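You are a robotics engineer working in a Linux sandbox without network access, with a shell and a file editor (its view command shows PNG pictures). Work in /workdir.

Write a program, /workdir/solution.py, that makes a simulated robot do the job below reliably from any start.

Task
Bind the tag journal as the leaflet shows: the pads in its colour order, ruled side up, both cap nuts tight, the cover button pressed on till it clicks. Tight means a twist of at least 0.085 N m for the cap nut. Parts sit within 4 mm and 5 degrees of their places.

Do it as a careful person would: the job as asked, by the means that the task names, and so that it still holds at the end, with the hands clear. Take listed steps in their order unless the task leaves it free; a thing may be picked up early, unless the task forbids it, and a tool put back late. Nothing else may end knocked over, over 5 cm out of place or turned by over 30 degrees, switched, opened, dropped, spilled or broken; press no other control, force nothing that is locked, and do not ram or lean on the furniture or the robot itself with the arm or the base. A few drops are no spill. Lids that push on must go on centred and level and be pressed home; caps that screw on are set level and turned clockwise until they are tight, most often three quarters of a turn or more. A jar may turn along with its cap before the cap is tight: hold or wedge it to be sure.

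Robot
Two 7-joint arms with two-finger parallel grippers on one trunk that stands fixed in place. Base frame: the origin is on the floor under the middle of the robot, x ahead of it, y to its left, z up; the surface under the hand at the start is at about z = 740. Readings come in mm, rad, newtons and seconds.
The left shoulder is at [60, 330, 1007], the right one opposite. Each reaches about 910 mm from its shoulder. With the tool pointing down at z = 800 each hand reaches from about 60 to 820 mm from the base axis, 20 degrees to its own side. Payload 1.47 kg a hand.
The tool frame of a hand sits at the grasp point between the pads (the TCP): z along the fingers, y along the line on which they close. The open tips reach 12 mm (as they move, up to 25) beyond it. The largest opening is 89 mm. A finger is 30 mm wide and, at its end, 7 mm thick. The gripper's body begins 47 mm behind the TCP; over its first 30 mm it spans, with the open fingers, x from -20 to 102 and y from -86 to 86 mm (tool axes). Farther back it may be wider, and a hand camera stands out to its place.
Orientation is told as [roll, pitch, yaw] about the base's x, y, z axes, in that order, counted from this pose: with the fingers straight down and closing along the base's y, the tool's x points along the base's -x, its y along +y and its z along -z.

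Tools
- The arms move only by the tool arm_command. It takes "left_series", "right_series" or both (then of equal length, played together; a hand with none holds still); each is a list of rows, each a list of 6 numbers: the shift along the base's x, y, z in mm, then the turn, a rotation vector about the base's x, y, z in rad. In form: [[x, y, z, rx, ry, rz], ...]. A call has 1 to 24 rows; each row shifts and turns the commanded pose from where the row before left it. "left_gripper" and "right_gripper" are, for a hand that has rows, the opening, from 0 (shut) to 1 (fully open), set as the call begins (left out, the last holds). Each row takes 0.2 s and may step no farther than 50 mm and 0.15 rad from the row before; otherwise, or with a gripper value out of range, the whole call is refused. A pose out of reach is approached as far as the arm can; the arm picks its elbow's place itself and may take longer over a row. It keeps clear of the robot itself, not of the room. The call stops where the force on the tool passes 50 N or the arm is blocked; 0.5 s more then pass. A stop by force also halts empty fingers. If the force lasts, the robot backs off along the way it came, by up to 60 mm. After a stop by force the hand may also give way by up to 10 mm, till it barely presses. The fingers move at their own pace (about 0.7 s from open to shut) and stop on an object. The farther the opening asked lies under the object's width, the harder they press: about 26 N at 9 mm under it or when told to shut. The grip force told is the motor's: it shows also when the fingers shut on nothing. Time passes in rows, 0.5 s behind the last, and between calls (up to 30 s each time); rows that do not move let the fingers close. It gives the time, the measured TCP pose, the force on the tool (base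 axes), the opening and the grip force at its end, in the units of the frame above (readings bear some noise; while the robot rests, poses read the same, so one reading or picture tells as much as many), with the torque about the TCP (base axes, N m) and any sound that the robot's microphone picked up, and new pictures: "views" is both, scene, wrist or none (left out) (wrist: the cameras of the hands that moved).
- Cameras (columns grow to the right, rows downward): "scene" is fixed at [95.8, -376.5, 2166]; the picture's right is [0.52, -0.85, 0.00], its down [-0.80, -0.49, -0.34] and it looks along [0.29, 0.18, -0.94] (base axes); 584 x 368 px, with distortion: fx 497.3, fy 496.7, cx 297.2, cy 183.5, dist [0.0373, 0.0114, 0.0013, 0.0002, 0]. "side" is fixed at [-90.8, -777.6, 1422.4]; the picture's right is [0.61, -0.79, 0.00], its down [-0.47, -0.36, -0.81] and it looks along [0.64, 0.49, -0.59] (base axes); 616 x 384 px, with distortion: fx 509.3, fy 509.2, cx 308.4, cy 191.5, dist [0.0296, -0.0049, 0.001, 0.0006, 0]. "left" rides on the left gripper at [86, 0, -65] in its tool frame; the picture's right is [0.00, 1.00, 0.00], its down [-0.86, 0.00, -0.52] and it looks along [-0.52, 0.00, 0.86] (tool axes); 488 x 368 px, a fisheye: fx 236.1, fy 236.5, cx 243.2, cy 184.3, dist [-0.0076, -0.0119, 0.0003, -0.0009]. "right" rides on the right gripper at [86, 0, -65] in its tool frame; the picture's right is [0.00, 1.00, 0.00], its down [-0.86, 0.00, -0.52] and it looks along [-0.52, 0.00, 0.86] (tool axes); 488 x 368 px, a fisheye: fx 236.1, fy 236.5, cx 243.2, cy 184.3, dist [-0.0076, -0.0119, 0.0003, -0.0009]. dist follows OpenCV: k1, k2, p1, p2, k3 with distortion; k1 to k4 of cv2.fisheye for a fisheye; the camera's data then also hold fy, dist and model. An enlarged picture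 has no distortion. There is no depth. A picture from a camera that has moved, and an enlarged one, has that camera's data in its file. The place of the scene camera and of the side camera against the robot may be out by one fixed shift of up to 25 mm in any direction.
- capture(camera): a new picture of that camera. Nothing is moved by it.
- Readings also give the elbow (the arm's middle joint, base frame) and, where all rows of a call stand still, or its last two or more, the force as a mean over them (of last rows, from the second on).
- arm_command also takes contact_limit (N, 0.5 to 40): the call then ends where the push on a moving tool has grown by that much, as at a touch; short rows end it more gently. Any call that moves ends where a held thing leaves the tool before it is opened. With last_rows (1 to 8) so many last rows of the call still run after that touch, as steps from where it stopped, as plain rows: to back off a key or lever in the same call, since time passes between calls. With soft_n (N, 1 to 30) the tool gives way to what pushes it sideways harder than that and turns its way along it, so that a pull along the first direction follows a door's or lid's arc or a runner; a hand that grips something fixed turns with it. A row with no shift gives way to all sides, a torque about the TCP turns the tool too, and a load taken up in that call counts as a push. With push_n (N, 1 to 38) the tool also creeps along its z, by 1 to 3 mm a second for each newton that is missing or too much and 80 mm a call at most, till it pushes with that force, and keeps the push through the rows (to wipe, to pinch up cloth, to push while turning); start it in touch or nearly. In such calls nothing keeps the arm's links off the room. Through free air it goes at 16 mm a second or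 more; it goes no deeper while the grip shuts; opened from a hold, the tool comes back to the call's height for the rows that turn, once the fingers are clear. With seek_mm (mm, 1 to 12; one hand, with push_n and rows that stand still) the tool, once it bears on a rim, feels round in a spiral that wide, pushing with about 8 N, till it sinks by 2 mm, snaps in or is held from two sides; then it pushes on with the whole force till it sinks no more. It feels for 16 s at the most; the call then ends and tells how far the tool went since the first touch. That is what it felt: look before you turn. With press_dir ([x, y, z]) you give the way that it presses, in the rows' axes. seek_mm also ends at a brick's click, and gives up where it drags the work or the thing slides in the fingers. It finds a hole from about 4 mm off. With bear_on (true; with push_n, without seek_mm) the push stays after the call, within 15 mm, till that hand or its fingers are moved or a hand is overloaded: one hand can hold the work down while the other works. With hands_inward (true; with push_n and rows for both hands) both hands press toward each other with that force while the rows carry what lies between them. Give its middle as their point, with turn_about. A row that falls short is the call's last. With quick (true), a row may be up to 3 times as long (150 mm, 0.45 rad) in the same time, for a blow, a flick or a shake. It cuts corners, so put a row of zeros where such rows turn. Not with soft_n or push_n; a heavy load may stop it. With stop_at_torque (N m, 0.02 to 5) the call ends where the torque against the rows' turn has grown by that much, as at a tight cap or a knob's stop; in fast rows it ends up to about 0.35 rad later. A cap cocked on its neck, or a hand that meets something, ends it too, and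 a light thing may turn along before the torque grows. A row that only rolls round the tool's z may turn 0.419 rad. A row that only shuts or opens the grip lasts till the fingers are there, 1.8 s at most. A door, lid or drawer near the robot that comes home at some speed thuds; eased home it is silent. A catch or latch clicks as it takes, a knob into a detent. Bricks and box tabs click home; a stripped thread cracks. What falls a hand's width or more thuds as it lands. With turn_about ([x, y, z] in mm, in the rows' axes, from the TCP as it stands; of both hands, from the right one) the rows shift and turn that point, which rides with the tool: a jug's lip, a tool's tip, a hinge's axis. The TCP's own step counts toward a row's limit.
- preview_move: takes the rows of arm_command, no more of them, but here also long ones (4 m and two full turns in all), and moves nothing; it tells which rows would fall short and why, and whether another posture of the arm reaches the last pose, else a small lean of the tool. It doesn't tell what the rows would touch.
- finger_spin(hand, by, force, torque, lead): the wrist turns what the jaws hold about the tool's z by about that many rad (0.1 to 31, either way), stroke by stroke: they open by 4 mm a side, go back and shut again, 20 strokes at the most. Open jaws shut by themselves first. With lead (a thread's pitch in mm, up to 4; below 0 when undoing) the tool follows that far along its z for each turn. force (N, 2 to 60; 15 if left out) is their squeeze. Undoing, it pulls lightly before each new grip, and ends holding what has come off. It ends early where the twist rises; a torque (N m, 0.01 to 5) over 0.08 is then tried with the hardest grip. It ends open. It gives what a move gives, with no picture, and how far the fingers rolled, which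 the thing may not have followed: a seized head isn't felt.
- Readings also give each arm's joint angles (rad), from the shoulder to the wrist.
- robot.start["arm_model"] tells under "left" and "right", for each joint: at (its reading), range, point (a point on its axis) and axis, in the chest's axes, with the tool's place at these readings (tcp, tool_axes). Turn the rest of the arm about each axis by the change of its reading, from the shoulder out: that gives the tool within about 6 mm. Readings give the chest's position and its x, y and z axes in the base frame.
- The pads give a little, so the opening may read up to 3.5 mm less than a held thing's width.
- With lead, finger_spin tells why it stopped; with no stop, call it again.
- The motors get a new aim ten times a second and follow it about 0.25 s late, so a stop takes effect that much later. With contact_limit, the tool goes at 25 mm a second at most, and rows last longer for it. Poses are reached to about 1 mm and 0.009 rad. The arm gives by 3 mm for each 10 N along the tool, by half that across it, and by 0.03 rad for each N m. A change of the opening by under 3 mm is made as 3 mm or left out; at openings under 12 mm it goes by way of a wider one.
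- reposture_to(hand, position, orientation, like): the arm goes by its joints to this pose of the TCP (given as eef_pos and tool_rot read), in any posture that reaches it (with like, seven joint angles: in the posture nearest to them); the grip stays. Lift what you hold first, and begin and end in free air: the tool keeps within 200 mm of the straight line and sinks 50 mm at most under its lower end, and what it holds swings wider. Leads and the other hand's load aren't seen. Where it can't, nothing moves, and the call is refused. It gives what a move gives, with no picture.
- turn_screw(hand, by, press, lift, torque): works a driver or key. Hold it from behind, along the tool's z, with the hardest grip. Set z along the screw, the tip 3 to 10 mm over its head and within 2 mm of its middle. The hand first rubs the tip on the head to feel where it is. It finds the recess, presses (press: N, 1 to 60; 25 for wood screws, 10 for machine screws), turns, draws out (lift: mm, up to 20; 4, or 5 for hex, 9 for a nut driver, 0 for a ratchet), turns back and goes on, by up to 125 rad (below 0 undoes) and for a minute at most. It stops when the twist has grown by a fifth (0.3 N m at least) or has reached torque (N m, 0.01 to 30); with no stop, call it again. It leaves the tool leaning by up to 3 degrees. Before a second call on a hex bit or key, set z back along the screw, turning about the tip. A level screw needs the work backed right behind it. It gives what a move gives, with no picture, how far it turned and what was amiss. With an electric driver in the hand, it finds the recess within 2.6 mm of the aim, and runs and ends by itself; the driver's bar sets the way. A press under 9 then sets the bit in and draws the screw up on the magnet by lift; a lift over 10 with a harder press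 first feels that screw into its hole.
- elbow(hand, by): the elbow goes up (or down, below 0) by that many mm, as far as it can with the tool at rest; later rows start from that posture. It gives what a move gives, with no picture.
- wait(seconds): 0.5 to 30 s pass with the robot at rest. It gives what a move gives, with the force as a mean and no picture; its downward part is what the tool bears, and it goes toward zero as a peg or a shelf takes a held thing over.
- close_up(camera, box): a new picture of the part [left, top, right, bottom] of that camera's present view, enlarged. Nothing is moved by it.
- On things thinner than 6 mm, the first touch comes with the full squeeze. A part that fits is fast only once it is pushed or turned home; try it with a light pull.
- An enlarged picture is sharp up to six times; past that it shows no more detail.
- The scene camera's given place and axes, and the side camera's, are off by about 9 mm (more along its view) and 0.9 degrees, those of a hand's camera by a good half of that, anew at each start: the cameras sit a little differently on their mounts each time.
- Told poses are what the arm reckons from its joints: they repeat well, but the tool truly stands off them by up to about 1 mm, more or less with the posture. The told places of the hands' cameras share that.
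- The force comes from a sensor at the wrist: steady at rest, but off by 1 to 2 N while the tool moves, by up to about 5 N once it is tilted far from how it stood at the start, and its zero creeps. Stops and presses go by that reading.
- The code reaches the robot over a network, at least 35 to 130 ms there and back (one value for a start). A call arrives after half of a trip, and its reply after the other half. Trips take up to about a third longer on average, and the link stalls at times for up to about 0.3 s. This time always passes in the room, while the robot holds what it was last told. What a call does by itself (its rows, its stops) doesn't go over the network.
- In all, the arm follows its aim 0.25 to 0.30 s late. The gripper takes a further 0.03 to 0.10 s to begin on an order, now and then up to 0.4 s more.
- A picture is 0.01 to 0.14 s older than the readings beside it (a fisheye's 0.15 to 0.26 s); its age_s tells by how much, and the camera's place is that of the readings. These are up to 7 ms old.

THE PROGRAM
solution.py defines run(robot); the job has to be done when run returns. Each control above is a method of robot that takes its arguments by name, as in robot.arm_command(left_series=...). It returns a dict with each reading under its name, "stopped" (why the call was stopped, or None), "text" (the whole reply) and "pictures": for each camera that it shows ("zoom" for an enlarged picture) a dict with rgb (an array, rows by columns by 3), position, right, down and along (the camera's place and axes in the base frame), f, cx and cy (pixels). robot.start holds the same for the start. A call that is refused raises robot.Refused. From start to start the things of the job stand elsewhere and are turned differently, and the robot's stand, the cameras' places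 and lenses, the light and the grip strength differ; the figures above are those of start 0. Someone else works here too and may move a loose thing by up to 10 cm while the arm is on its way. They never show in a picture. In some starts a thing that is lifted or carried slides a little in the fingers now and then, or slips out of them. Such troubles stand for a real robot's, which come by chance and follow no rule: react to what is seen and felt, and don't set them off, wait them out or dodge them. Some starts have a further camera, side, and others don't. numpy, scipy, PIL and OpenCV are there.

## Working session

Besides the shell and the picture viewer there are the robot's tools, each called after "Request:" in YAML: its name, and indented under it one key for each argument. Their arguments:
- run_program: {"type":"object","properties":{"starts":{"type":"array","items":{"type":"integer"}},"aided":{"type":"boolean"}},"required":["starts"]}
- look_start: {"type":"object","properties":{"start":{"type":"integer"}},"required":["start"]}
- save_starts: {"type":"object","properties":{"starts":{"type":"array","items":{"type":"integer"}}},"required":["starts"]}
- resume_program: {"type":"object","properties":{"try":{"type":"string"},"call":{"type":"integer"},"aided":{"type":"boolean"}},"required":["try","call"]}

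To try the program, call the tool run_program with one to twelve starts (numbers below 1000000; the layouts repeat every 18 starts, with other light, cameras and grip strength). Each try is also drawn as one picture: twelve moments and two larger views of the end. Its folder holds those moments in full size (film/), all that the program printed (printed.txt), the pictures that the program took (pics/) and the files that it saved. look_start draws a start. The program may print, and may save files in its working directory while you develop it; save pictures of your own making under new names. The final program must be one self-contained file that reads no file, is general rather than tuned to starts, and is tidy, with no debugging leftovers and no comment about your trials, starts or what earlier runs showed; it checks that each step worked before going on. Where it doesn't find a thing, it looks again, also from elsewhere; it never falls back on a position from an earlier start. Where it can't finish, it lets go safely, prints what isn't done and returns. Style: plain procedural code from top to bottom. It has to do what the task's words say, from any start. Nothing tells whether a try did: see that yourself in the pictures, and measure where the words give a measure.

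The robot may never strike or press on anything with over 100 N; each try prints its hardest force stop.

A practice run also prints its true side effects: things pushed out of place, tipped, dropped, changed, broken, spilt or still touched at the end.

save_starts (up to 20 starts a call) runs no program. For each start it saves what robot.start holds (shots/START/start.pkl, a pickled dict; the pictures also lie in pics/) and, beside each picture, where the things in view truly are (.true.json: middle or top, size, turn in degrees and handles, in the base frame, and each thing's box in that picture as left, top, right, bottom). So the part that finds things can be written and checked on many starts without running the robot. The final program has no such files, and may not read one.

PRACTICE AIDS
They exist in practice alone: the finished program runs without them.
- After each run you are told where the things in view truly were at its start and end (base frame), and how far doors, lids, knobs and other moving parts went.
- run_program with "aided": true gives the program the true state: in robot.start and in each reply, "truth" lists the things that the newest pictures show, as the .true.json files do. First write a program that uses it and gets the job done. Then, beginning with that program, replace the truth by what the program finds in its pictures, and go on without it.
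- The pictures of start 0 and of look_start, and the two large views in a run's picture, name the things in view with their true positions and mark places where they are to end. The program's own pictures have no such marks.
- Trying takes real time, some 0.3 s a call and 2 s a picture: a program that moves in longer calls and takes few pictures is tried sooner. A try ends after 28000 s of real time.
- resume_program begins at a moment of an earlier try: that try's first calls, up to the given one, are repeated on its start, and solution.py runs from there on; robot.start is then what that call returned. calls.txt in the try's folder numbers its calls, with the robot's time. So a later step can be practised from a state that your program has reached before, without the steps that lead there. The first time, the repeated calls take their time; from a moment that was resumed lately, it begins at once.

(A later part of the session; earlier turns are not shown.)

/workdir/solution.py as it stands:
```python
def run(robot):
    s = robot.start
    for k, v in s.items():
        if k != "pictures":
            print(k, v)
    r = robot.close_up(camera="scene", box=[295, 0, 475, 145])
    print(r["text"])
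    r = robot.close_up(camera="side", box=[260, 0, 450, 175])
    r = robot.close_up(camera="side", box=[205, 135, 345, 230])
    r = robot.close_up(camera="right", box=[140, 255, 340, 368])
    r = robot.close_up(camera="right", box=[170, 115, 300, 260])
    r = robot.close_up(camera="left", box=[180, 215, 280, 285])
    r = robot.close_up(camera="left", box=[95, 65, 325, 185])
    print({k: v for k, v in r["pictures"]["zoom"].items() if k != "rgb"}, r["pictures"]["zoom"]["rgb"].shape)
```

View /workdir/tmp/scenes0.png

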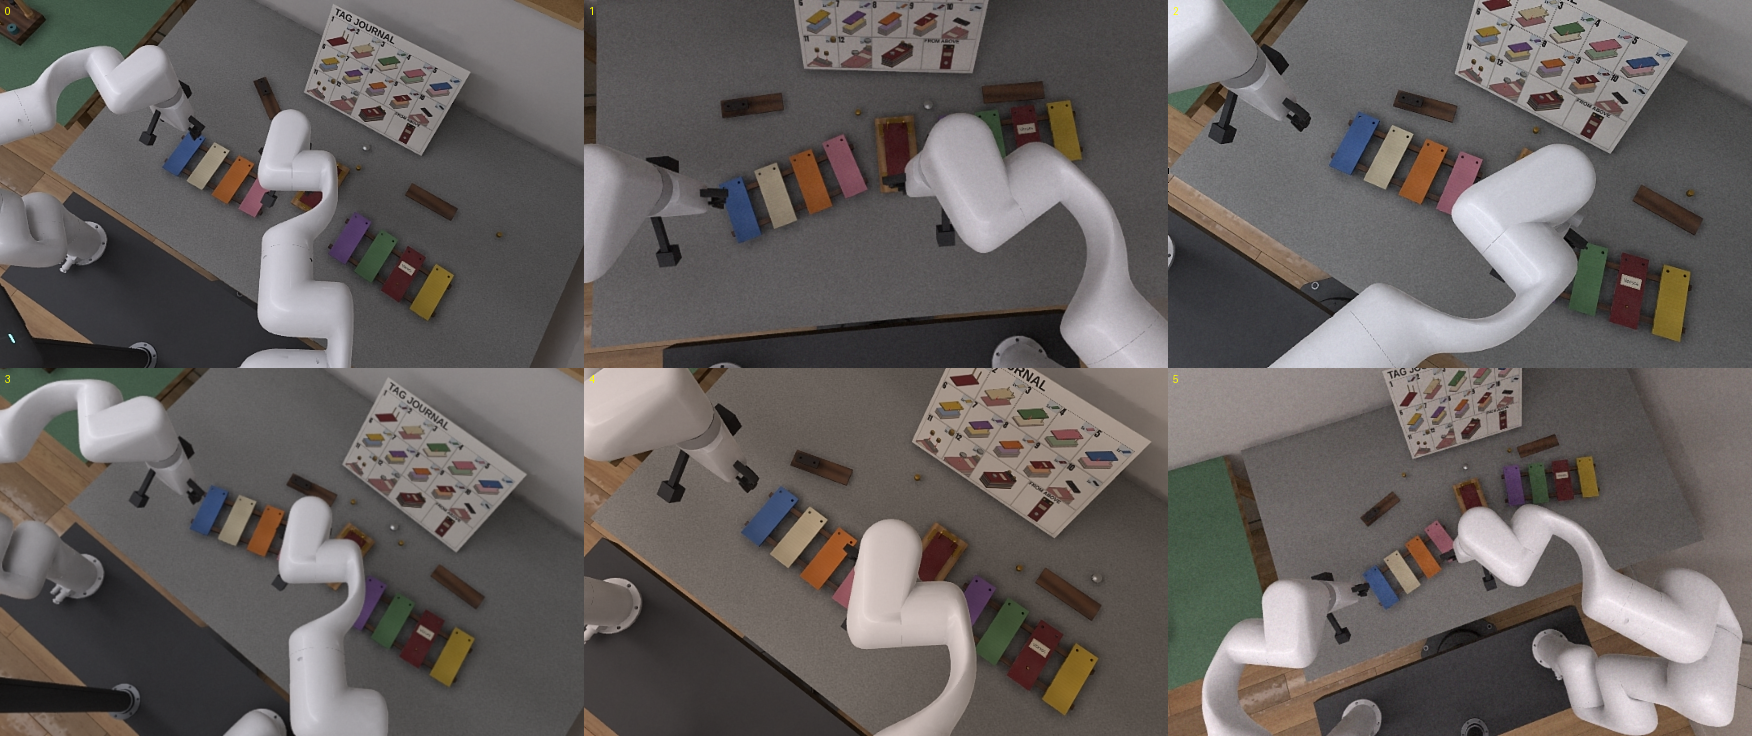

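View /workdir/tmp/scenes1.png

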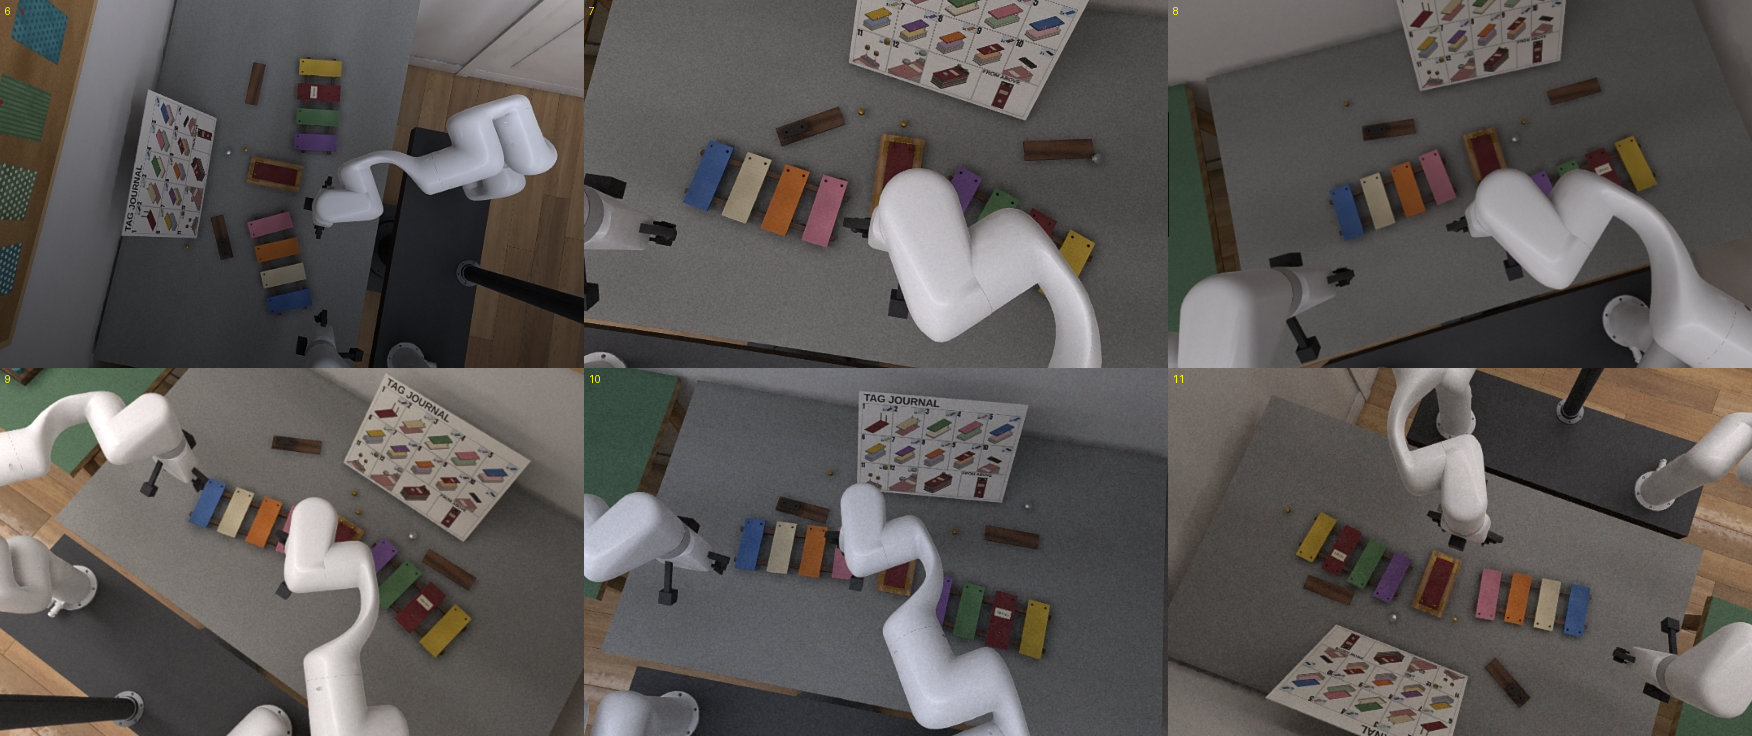

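View /workdir/tmp/scenes2.png

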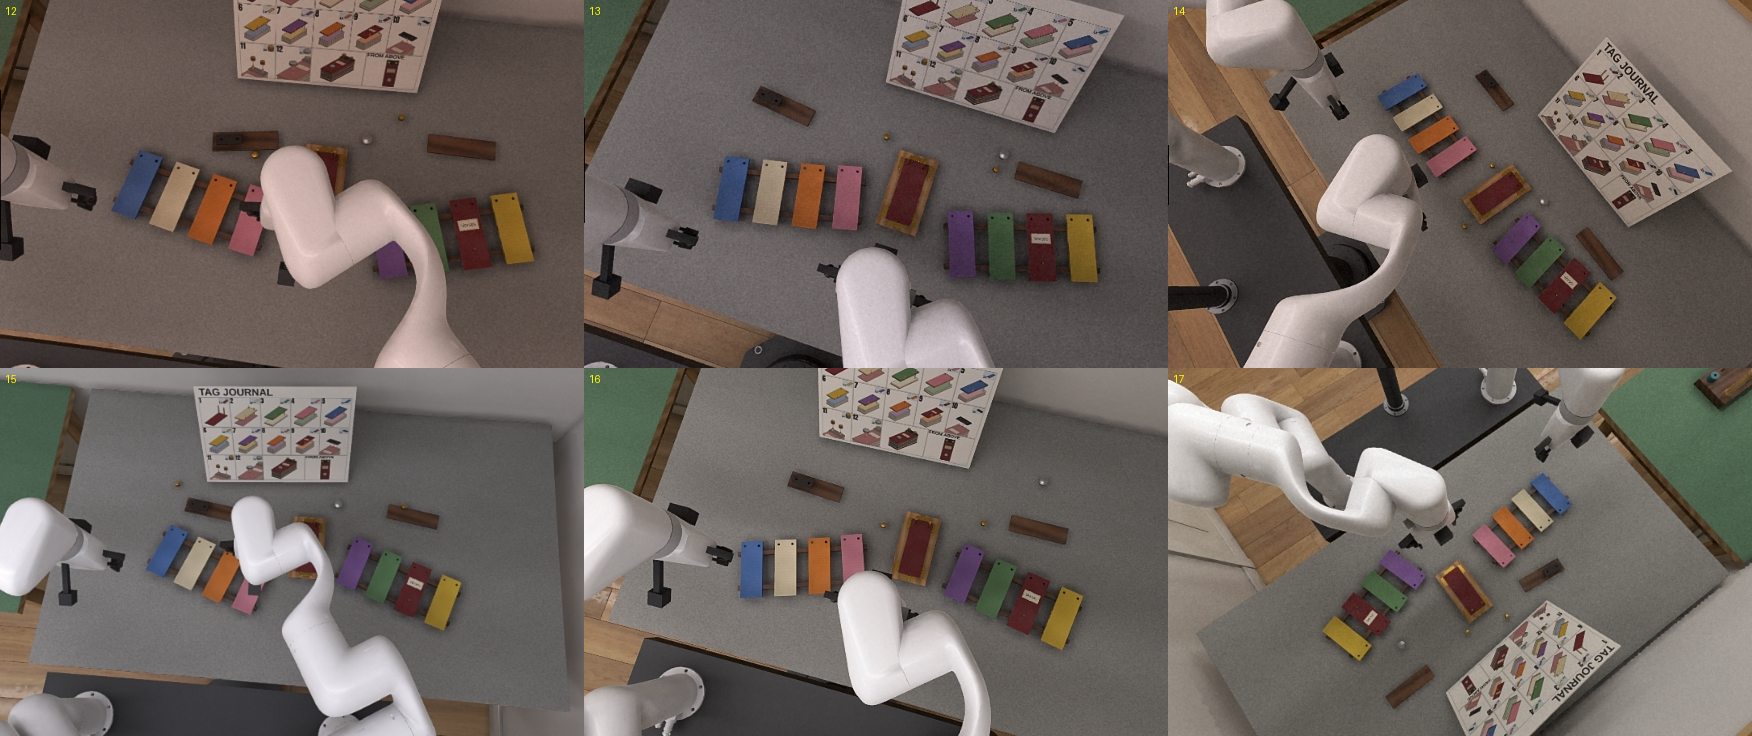

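```bash
cd /workdir; python3 - <<'EOF'
import json, numpy as np
for s in range(18):
    th = {}
    for c in ['scene','right','left','side']:
        for x in json.load(open(f'shots/{s}/pics/000_{c}.true.json'))['things']:
            th[(x['name'], tuple(x['centre']))] = x
    out=[]
    for (n,c),x in th.items():
        dl = np.hypot(c[0]-60,c[1]-330); dr=np.hypot(c[0]-60,c[1]+330)
        if n in ('paper rest','fittings board'): continue
        if n=='leaflet': out.append(f"leaflet {c} {x['yaw']} {x['size']}"); continue
        if n=='back board' or dr>690: out.append(f"{n.split()[-1]} L{dl:.0f} R{dr:.0f}")
    print(s, '; '.join(out))
EOF
mkdir -p dev; cat > dev/base.py <<'EOF'
import numpy as np
from scipy.spatial.transform import Rotation as Rot
R0 = np.diag([-1.0, 1.0, -1.0])
S = {}
def note(r):
    for k, v in r.items():
        if k not in ("pictures",):
            S[k] = v
    return r
def pose(hand):
    return np.array(S[hand + "_eef_pos"], float), Rot.from_euler("xyz", S[hand + "_tool_rot"]).as_matrix() @ R0
def ori(yaw, tilt=0.0):
    return Rot.from_euler("z", yaw).as_matrix() @ Rot.from_euler("y", tilt).as_matrix() @ R0
def go(robot, hand, p=None, R=None, grip=None, step=40.0, extra=0, **kw):
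    p0, Ra = pose(hand)
    p = p0 if p is None else np.array(p, float)
    R = Ra if R is None else R
    w = Rot.from_matrix(R @ Ra.T).as_rotvec()
    n = int(max(1, np.ceil(np.linalg.norm(p - p0) / step), np.ceil(np.linalg.norm(w) / 0.14)))
    row = [float(x) for x in np.r_[(p - p0) / n, w / n]]
    rows = [row] * n + [[0.0] * 6] * extra
    while rows:
        a = {hand + "_series": rows[:24]}
        if grip is not None:
            a[hand + "_gripper"] = float(grip / 88.8)
        r = note(robot.arm_command(**a, **kw))
        rows = rows[24:]
        if r["stopped"]:
            print("STOPPED", r["stopped"]); break
    print(hand, "want", np.round(p, 1), "got", S[hand + "_eef_pos"], S[hand + "_tool_rot"], "F", S[hand + "_wrist_force"], "w", S[hand + "_width"], S[hand + "_grip_force"], "t", S["time_s"])
    return r
def proj(pic, P):
    d = np.array(P, float) - pic["position"]
    x, y, z = d @ pic["right"], d @ pic["down"], d @ pic["along"]
    r = np.hypot(x, y); th = np.arctan2(r, z)
    return pic["cx"] + pic["f"] * th * x / r, pic["cy"] + pic["f"] * th * y / r
def zoom_at(robot, hand, P, half=45):
    pic = robot.capture(camera=hand)["pictures"][hand]
    u, v = proj(pic, P)
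    u = min(max(u, half), 488 - half); v = min(max(v, half), 368 - half)
    return robot.close_up(camera=hand, box=[int(u - half), int(v - half), int(u + half), int(v + half)])
def things(name):
    return [t for t in TRUTH if t["name"] == name]
EOF
cat > dev/e1.py <<'EOF'
def run(robot):
    global TRUTH
    note(robot.start); TRUTH = robot.start["truth"]
    r = go(robot, "right", [450, -200, 1000], ori(-1.6))
    print(r["text"])
    r = go(robot, "right", [500, -150, 950], ori(-np.pi), views="wrist")
    print({k: v for k, v in r["pictures"]["right"].items() if k != "rgb"})
    go(robot, "right", [565, -150, 860], ori(-np.pi))
    zoom_at(robot, "right", [627, -150, 800], 70)
    go(robot, "right", [463, -480, 900], ori(-np.pi))
    go(robot, "right", [463, -480, 800], ori(-np.pi))
    zoom_at(robot, "right", [440, -480, 762], 45)
    zoom_at(robot, "right", [500, -480, 762], 100)
    go(robot, "right", [467, -392, 800], ori(-np.pi))
    zoom_at(robot, "right", [510, -392, 762], 100)
    go(robot, "right", [676, -260, 900], ori(-np.pi))
    go(robot, "right", [690, -230, 800], ori(-np.pi))
    zoom_at(robot, "right", [676, -216, 747], 45)
    zoom_at(robot, "right", [747, -202, 747], 45)
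    go(robot, "left", [500, 200, 1000], ori(1.6))
    go(robot, "left", [720, 178, 900], ori(np.pi))
    go(robot, "left", [720, 178, 810], ori(np.pi))
    zoom_at(robot, "left", [753, 178, 757], 90)
    robot.capture(camera="side")
EOF
cat dev/base.py dev/e1.py > solution.py
```

```text
0 pad L381 R694; strip L709 R859; nut L1182 R728; button L869 R699; board L697 R536
1 pad L403 R729; strip L657 R895; nut L706 R694; board L663 R555
2 strip L674 R710; nut L911 R703; nut L1213 R804; board L840 R556
3 strip L675 R705; board L732 R521
4 strip L556 R748; nut L767 R722; button L1116 R737; board L732 R521
5 strip L679 R770; nut L835 R794; nut L1048 R714; button L923 R702; board L803 R561
6 strip L719 R789; button L930 R737; board L767 R570
7 pad L465 R696; board L732 R521
8 pad L491 R731; pad L471 R795; strip L693 R848; nut L786 R970; board L663 R555
9 strip L736 R827; nut L837 R704; board L732 R521
10 pad L506 R697; pad L479 R758; strip L626 R797; nut L771 R848; button L1101 R758; board L697 R536
11 pad L448 R697; strip L745 R850; board L732 R521
12 pad L470 R697; nut L977 R691; board L732 R521
13 pad L537 R695; pad L495 R742; strip L726 R913; nut L817 R765; nut L977 R722; button L1013 R763; board L772 R631
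14 pad L588 R732; pad L568 R793; strip L831 R916; button L943 R705; board L804 R619
15 pad L476 R698; strip L636 R757; nut L680 R854; board L732 R521; leaflet (858.0, -86.0, 873.0) -85.0 [420.0, 193.0, 265.0]
16 strip L619 R796; button L1085 R776; board L697 R536
17 pad L431 R697; strip L671 R734; board L732 R521
```

Request:
run_program:
  starts: [0]
  aided: true

```text
start 0: the program ran to its end; ended at 25 s after 26 calls; force stops 0; side effects: none; picture: runs/003_start0/film.png
truly, at the start (base frame, mm): paper pad middle [437.0, 167.0, 757.0], turned -89.0 degrees; paper pad middle [467.0, -392.0, 757.0], turned -92.0 degrees; paper pad middle [449.0, -9.0, 757.0], turned -86.0 degrees; paper pad middle [434.0, 255.0, 757.0], turned -89.0 degrees; paper pad middle [460.0, -567.0, 757.0], turned -92.0 degrees; paper pad middle [472.0, -304.0, 757.0], turned -91.0 degrees; paper pad middle [441.0, 79.0, 757.0], turned -89.0 degrees; cover board middle [463.0, -480.0, 758.0], turned -92.0 degrees; binding strip middle [753.0, 178.0, 756.0], turned -126.0 degrees; cap nut middle [676.0, -216.0, 747.0], turned -22.0 degrees; cap nut middle [710.0, -657.0, 747.0], turned 145.0 degrees; cover button middle [747.0, -202.0, 746.0], turned -111.0 degrees; paper rest middle [438.0, 123.0, 747.0], turned -88.0 degrees; back board middle [565.0, -150.0, 783.0], turned -90.0 degrees; fittings board middle [732.0, 149.0, 747.0], turned -126.0 degrees; paper rest middle [462.0, -435.0, 747.0], turned -92.0 degrees
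truly, at the end (base frame, mm): paper pad middle [437.0, 167.0, 757.0], turned -89.0 degrees; paper pad middle [467.0, -392.0, 757.0], turned -92.0 degrees; paper pad middle [449.0, -9.0, 757.0], turned -86.0 degrees; paper pad middle [434.0, 255.0, 757.0], turned -89.0 degrees; paper pad middle [460.0, -567.0, 757.0], turned -92.0 degrees; paper pad middle [472.0, -304.0, 757.0], turned -91.0 degrees; paper pad middle [441.0, 79.0, 757.0], turned -89.0 degrees; cover board middle [463.0, -480.0, 758.0], turned -92.0 degrees; binding strip middle [753.0, 178.0, 756.0], turned -126.0 degrees; cap nut middle [676.0, -216.0, 747.0], turned -22.0 degrees; cap nut middle [710.0, -657.0, 747.0], turned 145.0 degrees; cover button middle [747.0, -202.0, 746.0], turned -111.0 degrees; fittings board middle [732.0, 149.0, 747.0], turned -126.0 degrees; back board middle [565.0, -150.0, 783.0], turned -90.0 degrees; leaflet middle [907.0, -148.0, 873.0], turned -90.0 degrees; fittings board middle [697.0, -450.0, 743.0], turned -90.0 degrees
right want [ 450. -200. 1000.] got [450.3, -199.8, 1000.0] [-0.002, 0.002, -1.602] F [0.4, 0.0, 0.0] w 88.8 0.0 t 3.0
time_s: 3.0
left_eef_pos: [424.1, 185.5, 1032.1]
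left_tool_rot: [0.0, 0.002, 0.0]
left_wrist_force: [0.0, -0.1, 0.0]
left_wrist_torque: [0.02, 0.0, 0.0]
left_width: 88.8
left_grip_force: 0.1
left_joint angles: [0.679, -0.304, -0.264, 2.152, -0.08, 1.286, -2.691]
left_elbow: [38.1, 364.9, 1302.0]
right_eef_pos: [450.3, -199.8, 1000.0]
right_tool_rot: [-0.002, 0.002, -1.602]
right_wrist_force: [0.4, 0.0, 0.0]
right_wrist_torque: [-0.01, 0.07, 0.0]
right_width: 88.8
right_grip_force: 0.0
right_joint angles: [0.714, -0.229, -0.36, 2.171, -0.084, 1.189, -1.145]
right_elbow: [57.9, -355.9, 1303.9]
right joints allow a turn about the tool's z of: [4.189, -1.92]
chest position: [-0.1, 0.1, 1007.1]
chest axes: [[1.0, 0.0, 0.0], [0.0, 1.0, 0.0], [0.0, 0.0, 1.0]]
right want [ 500. -150.  950.] got [499.3, -150.0, 950.9] [0.0, -0.004, 3.14] F [0.1, 0.0, 0.2] w 88.8 0.1 t 5.9
{'position': array([ 586.1, -150. , 1014.2]), 'right': array([-2.3e-03, -1.0e+00,  1.0e-04]), 'down': array([-0.854 ,  0.002 ,  0.5202]), 'along': array([-0.5202,  0.0012, -0.854 ]), 'f': 236.1, 'cx': 243.2, 'cy': 184.3, 'fy': 236.5, 'dist': array([-0.0076, -0.0119,  0.0003, -0.0009]), 'model': 'fisheye', 'age_s': 0.209}
right want [ 565. -150.  860.] got [566.0, -150.5, 859.9] [0.0, -0.006, -3.14] F [0.1, 0.1, 0.5] w 88.8 0.0 t 7.1
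right want [ 463. -480.  900.] got [462.2, -480.0, 900.3] [0.0, 0.011, -3.138] F [0.1, 0.3, 0.0] w 88.8 0.0 t 9.9
right want [ 463. -480.  800.] got [463.1, -480.3, 800.3] [-0.002, -0.008, 3.136] F [0.3, -0.2, 0.1] w 88.8 0.1 t 11.1
right want [ 467. -392.  800.] got [467.5, -391.7, 799.4] [0.003, 0.007, -3.14] F [0.3, -0.1, 0.1] w 88.8 0.0 t 12.9
right want [ 676. -260.  900.] got [675.9, -259.9, 900.4] [0.007, -0.004, -3.14] F [0.6, -0.1, 0.3] w 88.8 0.0 t 15.2
right want [ 690. -230.  800.] got [690.0, -229.9, 799.4] [-0.005, -0.002, -3.14] F [-0.1, -0.1, -0.2] w 88.8 0.1 t 16.6
left want [ 500.  200. 1000.] got [499.5, 199.6, 999.5] [-0.002, -0.002, 1.601] F [-0.3, -0.5, 0.3] w 88.8 0.0 t 20.2
left want [720. 178. 900.] got [720.0, 178.6, 899.2] [0.004, 0.002, 3.14] F [-0.2, -0.3, 0.0] w 88.8 0.0 t 23.5
left want [720. 178. 810.] got [720.5, 178.4, 810.8] [-0.003, -0.002, 3.14] F [-0.3, -0.2, -0.1] w 88.8 0.0 t 24.9
```

```bash
cd /workdir; cat > dev/mont.py <<'EOF'
import sys, glob
from PIL import Image, ImageDraw
out = sys.argv[1]; cols = int(sys.argv[2]); fs = sys.argv[3:]
ims = [Image.open(f).convert('RGB') for f in fs]
w = max(i.width for i in ims); h = max(i.height for i in ims)
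M = Image.new('RGB', (w*cols, h*((len(ims)+cols-1)//cols)))
for k,(i,f) in enumerate(zip(ims,fs)):
    ImageDraw.Draw(i).text((4,4), f.split('/')[-1], fill=(255,255,0))
    M.paste(i, (w*(k%cols), h*(k//cols)))
M.save(out)
EOF
ls runs/003_start0/pics/*.png; python3 dev/mont.py tmp/m.png 4 runs/003_start0/pics/*zoom.png;  python3 dev/mont.py tmp/m2.png 3 $(ls runs/003_start0/pics/*right.png | sed -n 2,7p)
```

```text
runs/003_start0/pics/000_left.png
runs/003_start0/pics/000_right.png
runs/003_start0/pics/000_scene.png
runs/003_start0/pics/000_side.png
runs/003_start0/pics/002_right.png
runs/003_start0/pics/005_right.png
runs/003_start0/pics/006_zoom.png
runs/003_start0/pics/010_right.png
runs/003_start0/pics/011_zoom.png
runs/003_start0/pics/012_right.png
runs/003_start0/pics/013_zoom.png
runs/003_start0/pics/015_right.png
runs/003_start0/pics/016_zoom.png
runs/003_start0/pics/020_right.png
runs/003_start0/pics/021_zoom.png
runs/003_start0/pics/022_right.png
runs/003_start0/pics/023_zoom.png
runs/003_start0/pics/028_left.png
runs/003_start0/pics/029_zoom.png
runs/003_start0/pics/030_side.png
```

View /workdir/tmp/m.png

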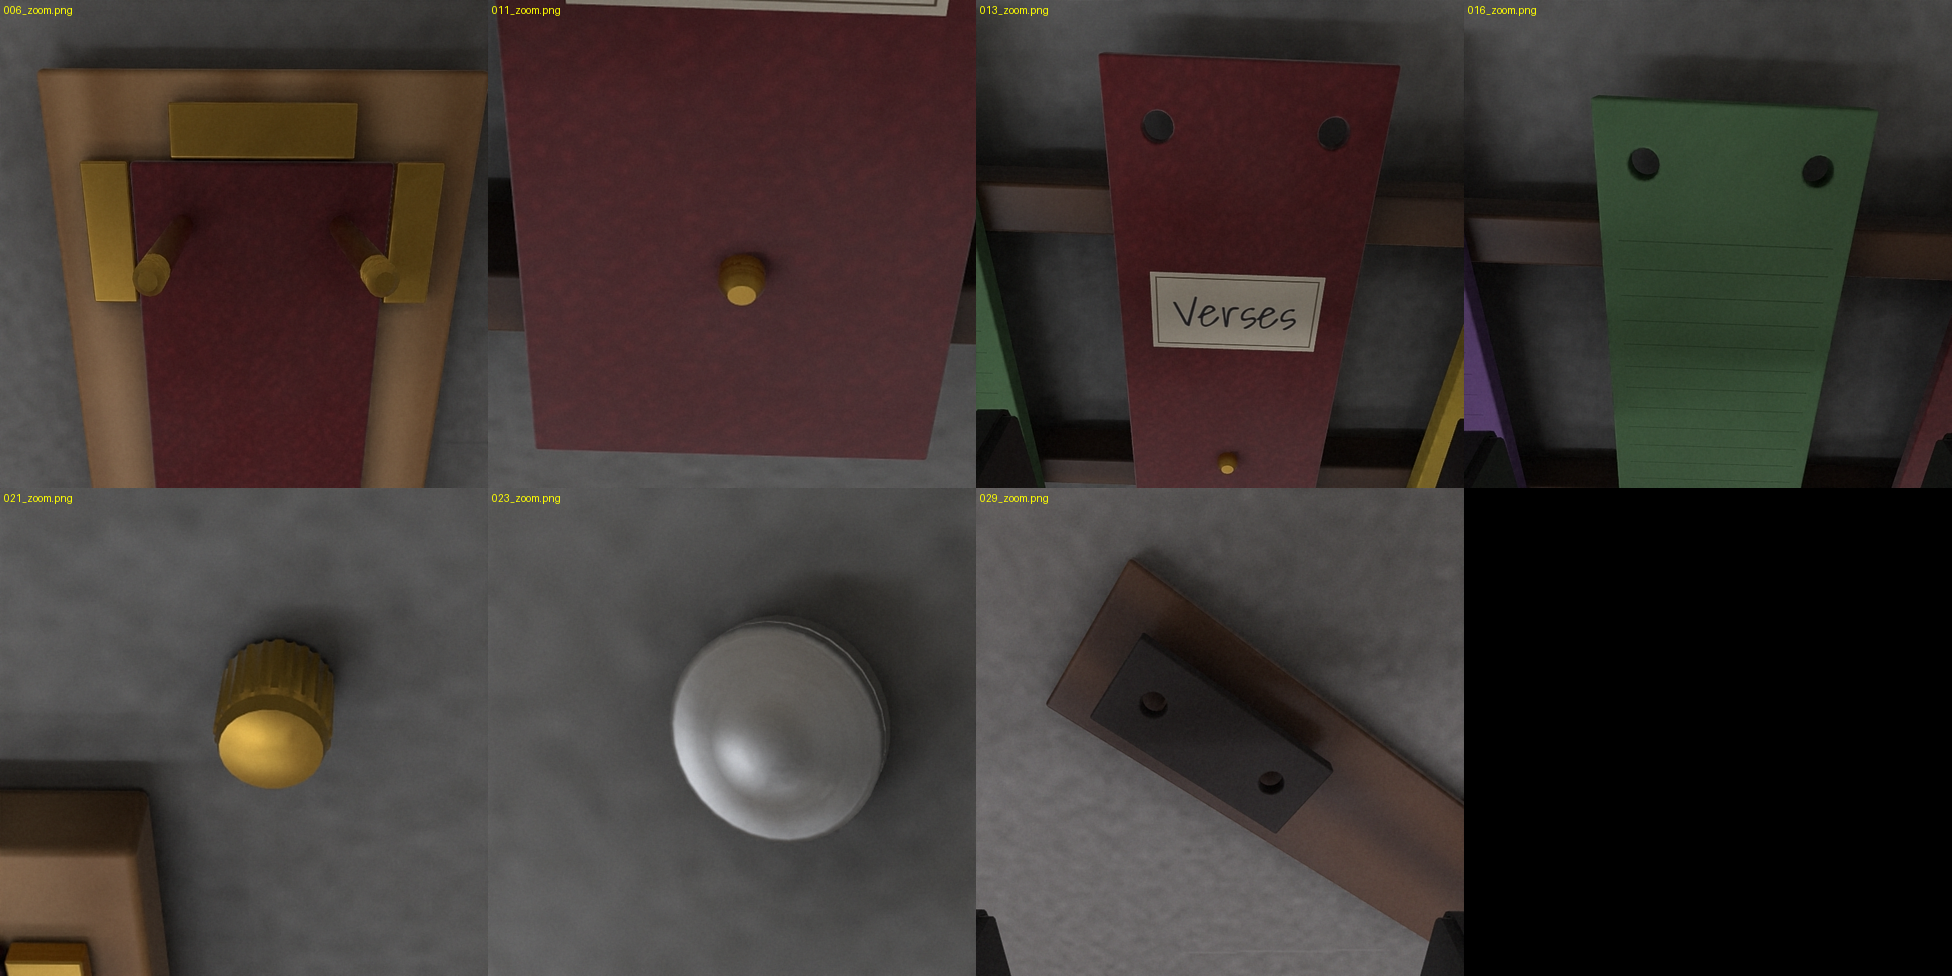

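View /workdir/tmp/m2.png

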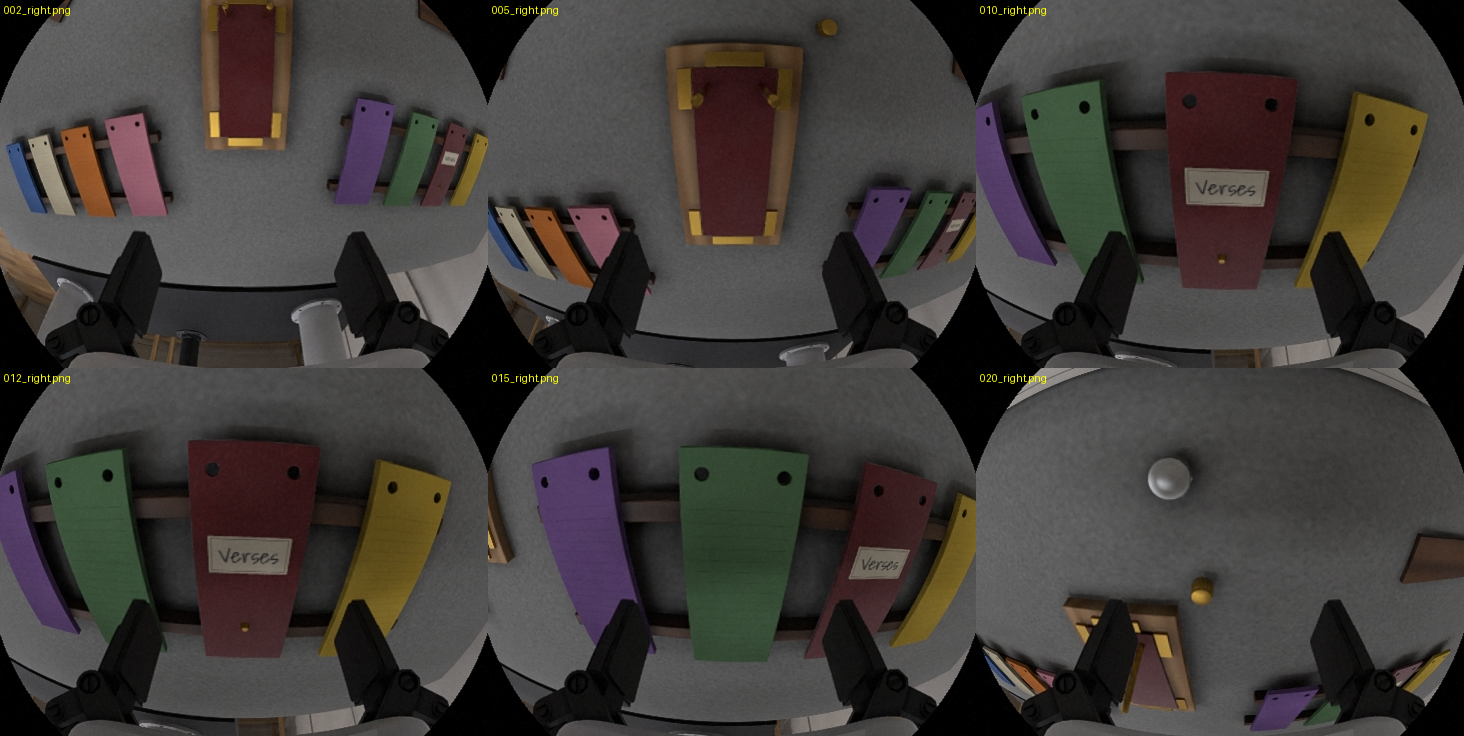

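```bash
cd /workdir; cat > dev/e2.py <<'EOF'
def run(robot):
    note(robot.start)
    go(robot, "right", [450, -200, 1000], ori(-1.6))
    go(robot, "right", [565, -150, 860], ori(-np.pi))
    def c(rows, **k):
        r = note(robot.arm_command(right_series=rows, **k))
        print(rows[0], len(rows), k, S["right_eef_pos"], S["right_tool_rot"], S["right_width"], S["right_wrist_force"], S["time_s"], S["right_joint angles"])
    z = [0.0]*6
    for i in range(3): c([z])
    c([z]*5)
    for i in range(6): c([[0.3,0,0,0,0,0]])
    for i in range(6): c([[0,0.3,0,0,0,0]])
    for i in range(4): c([[-0.3,-0.3,0,0,0,0]])
    for i in range(4): c([[0,0,0,0,0,0.003]])
    for i in range(4): c([[0,0,0,0,0.003,0]])
    for i in range(3):
        c([[0,0,20,0,0,0]]); c([[0,0,-20,0,0,0]])
    for i in range(3):
        c([[0,0,5,0,0,0]]); c([[0,0,-5,0,0,0]])
    for i in range(4):
        c([[0,0,-2,0,0,0]])
    for i in range(2):
        c([[0,30,10,0,0,0]]*3); c([[0,-30,-10,0,0,0]]*3)
    for g in (0.8, 0.7, 0.6, 0.4, 0.25, 0.15, 0.0):
        c([z], right_gripper=g)
        robot.capture(camera="right")
    print(robot.preview_move(right_series=[[300,300,0,0,0,0]]))
EOF
cat dev/base.py dev/e2.py > solution.py
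```

```text
(no output)
```

Request:
run_program:
  starts: [0]

```text
start 0: the program ran to its end; ended at 58 s after 65 calls; force stops 0; side effects: none; picture: runs/004_start0/film.png
truly, at the start (base frame, mm): paper pad middle [437.0, 167.0, 757.0], turned -89.0 degrees; paper pad middle [467.0, -392.0, 757.0], turned -92.0 degrees; paper pad middle [449.0, -9.0, 757.0], turned -86.0 degrees; paper pad middle [434.0, 255.0, 757.0], turned -89.0 degrees; paper pad middle [460.0, -567.0, 757.0], turned -92.0 degrees; paper pad middle [472.0, -304.0, 757.0], turned -91.0 degrees; paper pad middle [441.0, 79.0, 757.0], turned -89.0 degrees; cover board middle [463.0, -480.0, 758.0], turned -92.0 degrees; binding strip middle [753.0, 178.0, 756.0], turned -126.0 degrees; cap nut middle [676.0, -216.0, 747.0], turned -22.0 degrees; cap nut middle [710.0, -657.0, 747.0], turned 145.0 degrees; cover button middle [747.0, -202.0, 746.0], turned -111.0 degrees; paper rest middle [438.0, 123.0, 747.0], turned -88.0 degrees; back board middle [565.0, -150.0, 783.0], turned -90.0 degrees; fittings board middle [732.0, 149.0, 747.0], turned -126.0 degrees; paper rest middle [462.0, -435.0, 747.0], turned -92.0 degrees
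truly, at the end (base frame, mm): paper pad middle [437.0, 167.0, 757.0], turned -89.0 degrees; paper pad middle [467.0, -392.0, 757.0], turned -92.0 degrees; paper pad middle [449.0, -9.0, 757.0], turned -86.0 degrees; paper pad middle [434.0, 255.0, 757.0], turned -89.0 degrees; paper pad middle [460.0, -567.0, 757.0], turned -92.0 degrees; paper pad middle [472.0, -304.0, 757.0], turned -91.0 degrees; paper pad middle [441.0, 79.0, 757.0], turned -89.0 degrees; cover board middle [463.0, -480.0, 758.0], turned -92.0 degrees; binding strip middle [753.0, 178.0, 756.0], turned -126.0 degrees; cap nut middle [676.0, -216.0, 747.0], turned -22.0 degrees; cap nut middle [710.0, -657.0, 747.0], turned 145.0 degrees; cover button middle [747.0, -202.0, 746.0], turned -111.0 degrees; back board middle [565.0, -150.0, 783.0], turned -90.0 degrees; paper rest middle [438.0, 123.0, 747.0], turned -88.0 degrees; paper rest middle [462.0, -435.0, 747.0], turned -92.0 degrees; leaflet middle [907.0, -148.0, 873.0], turned -90.0 degrees
, 0, -2, 0, 0, 0] 1 {} [565.7, -150.1, 852.9] [0.0, -0.012, -3.128] 88.8 [-0.1, 0.3, 0.2] 43.6 [0.7, 0.387, -0.394, 1.911, 0.192, 0.892, 0.195]
[0, 0, -2, 0, 0, 0] 1 {} [565.9, -149.9, 850.7] [0.0, -0.012, -3.128] 88.8 [0.0, -0.1, 0.2] 44.5 [0.698, 0.389, -0.393, 1.913, 0.194, 0.887, 0.194]
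[0, 30, 10, 0, 0, 0] 3 {} [566.1, -60.1, 881.4] [0.002, -0.012, -3.129] 88.8 [0.4, -0.1, -0.5] 45.8 [0.778, 0.456, -0.34, 1.71, 0.18, 1.016, 0.36]
[0, -30, -10, 0, 0, 0] 3 {} [565.3, -149.7, 851.4] [-0.002, -0.012, -3.128] 88.8 [-0.1, 0.2, 0.2] 47.0 [0.71, 0.389, -0.405, 1.913, 0.202, 0.887, 0.187]
[0, 30, 10, 0, 0, 0] 3 {} [566.3, -59.9, 881.5] [0.002, -0.012, -3.129] 88.8 [0.4, 0.1, -0.1] 48.3 [0.789, 0.459, -0.354, 1.709, 0.185, 1.018, 0.356]
[0, -30, -10, 0, 0, 0] 3 {} [565.6, -148.6, 851.0] [-0.002, -0.012, -3.128] 88.8 [0.2, 0.3, -0.2] 49.5 [0.688, 0.387, -0.379, 1.913, 0.19, 0.885, 0.197]
[0.0, 0.0, 0.0, 0.0, 0.0, 0.0] 1 {'right_gripper': 0.8} [565.5, -149.9, 851.2] [-0.001, -0.012, -3.129] 70.8 [0.1, 0.1, 0.1] 50.6 [0.688, 0.387, -0.38, 1.913, 0.188, 0.885, 0.199]
[0.0, 0.0, 0.0, 0.0, 0.0, 0.0] 1 {'right_gripper': 0.7} [565.5, -149.9, 851.2] [-0.001, -0.012, -3.129] 62.0 [0.0, 0.1, 0.1] 51.8 [0.688, 0.387, -0.38, 1.913, 0.188, 0.885, 0.199]
[0.0, 0.0, 0.0, 0.0, 0.0, 0.0] 1 {'right_gripper': 0.6} [565.5, -149.9, 851.2] [-0.001, -0.012, -3.129] 52.8 [0.2, 0.0, -0.1] 52.9 [0.688, 0.387, -0.38, 1.913, 0.188, 0.885, 0.199]
[0.0, 0.0, 0.0, 0.0, 0.0, 0.0] 1 {'right_gripper': 0.4} [565.5, -149.9, 851.2] [-0.001, -0.012, -3.129] 36.0 [0.1, 0.1, 0.1] 54.1 [0.688, 0.387, -0.38, 1.913, 0.188, 0.885, 0.199]
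[0.0, 0.0, 0.0, 0.0, 0.0, 0.0] 1 {'right_gripper': 0.25} [565.5, -149.9, 851.2] [-0.001, -0.012, -3.129] 22.0 [0.1, -0.1, 0.1] 55.3 [0.688, 0.387, -0.38, 1.913, 0.188, 0.885, 0.199]
[0.0, 0.0, 0.0, 0.0, 0.0, 0.0] 1 {'right_gripper': 0.15} [565.5, -149.9, 851.2] [-0.001, -0.012, -3.129] 12.8 [0.1, 0.0, 0.1] 56.5 [0.688, 0.387, -0.38, 1.913, 0.188, 0.885, 0.199]
[0.0, 0.0, 0.0, 0.0, 0.0, 0.0] 1 {'right_gripper': 0.0} [565.5, -150.0, 851.2] [-0.001, -0.012, -3.129] 0.0 [0.1, 0.0, 0.0] 57.7 [0.688, 0.387, -0.38, 1.913, 0.188, 0.885, 0.199]
{'stopped': None, 'text': 'right hand would fall short: row 1 (row 1: the arm is stretched; short by 232.0 mm and 0.0 rad; no clear posture reaches the last pose from here)', 'right hand would fall short': 'row 1 (row 1: the arm is stretched; short by 232.0 mm and 0.0 rad; no clear posture reaches the last pose from here)', 'pictures': {}}
```

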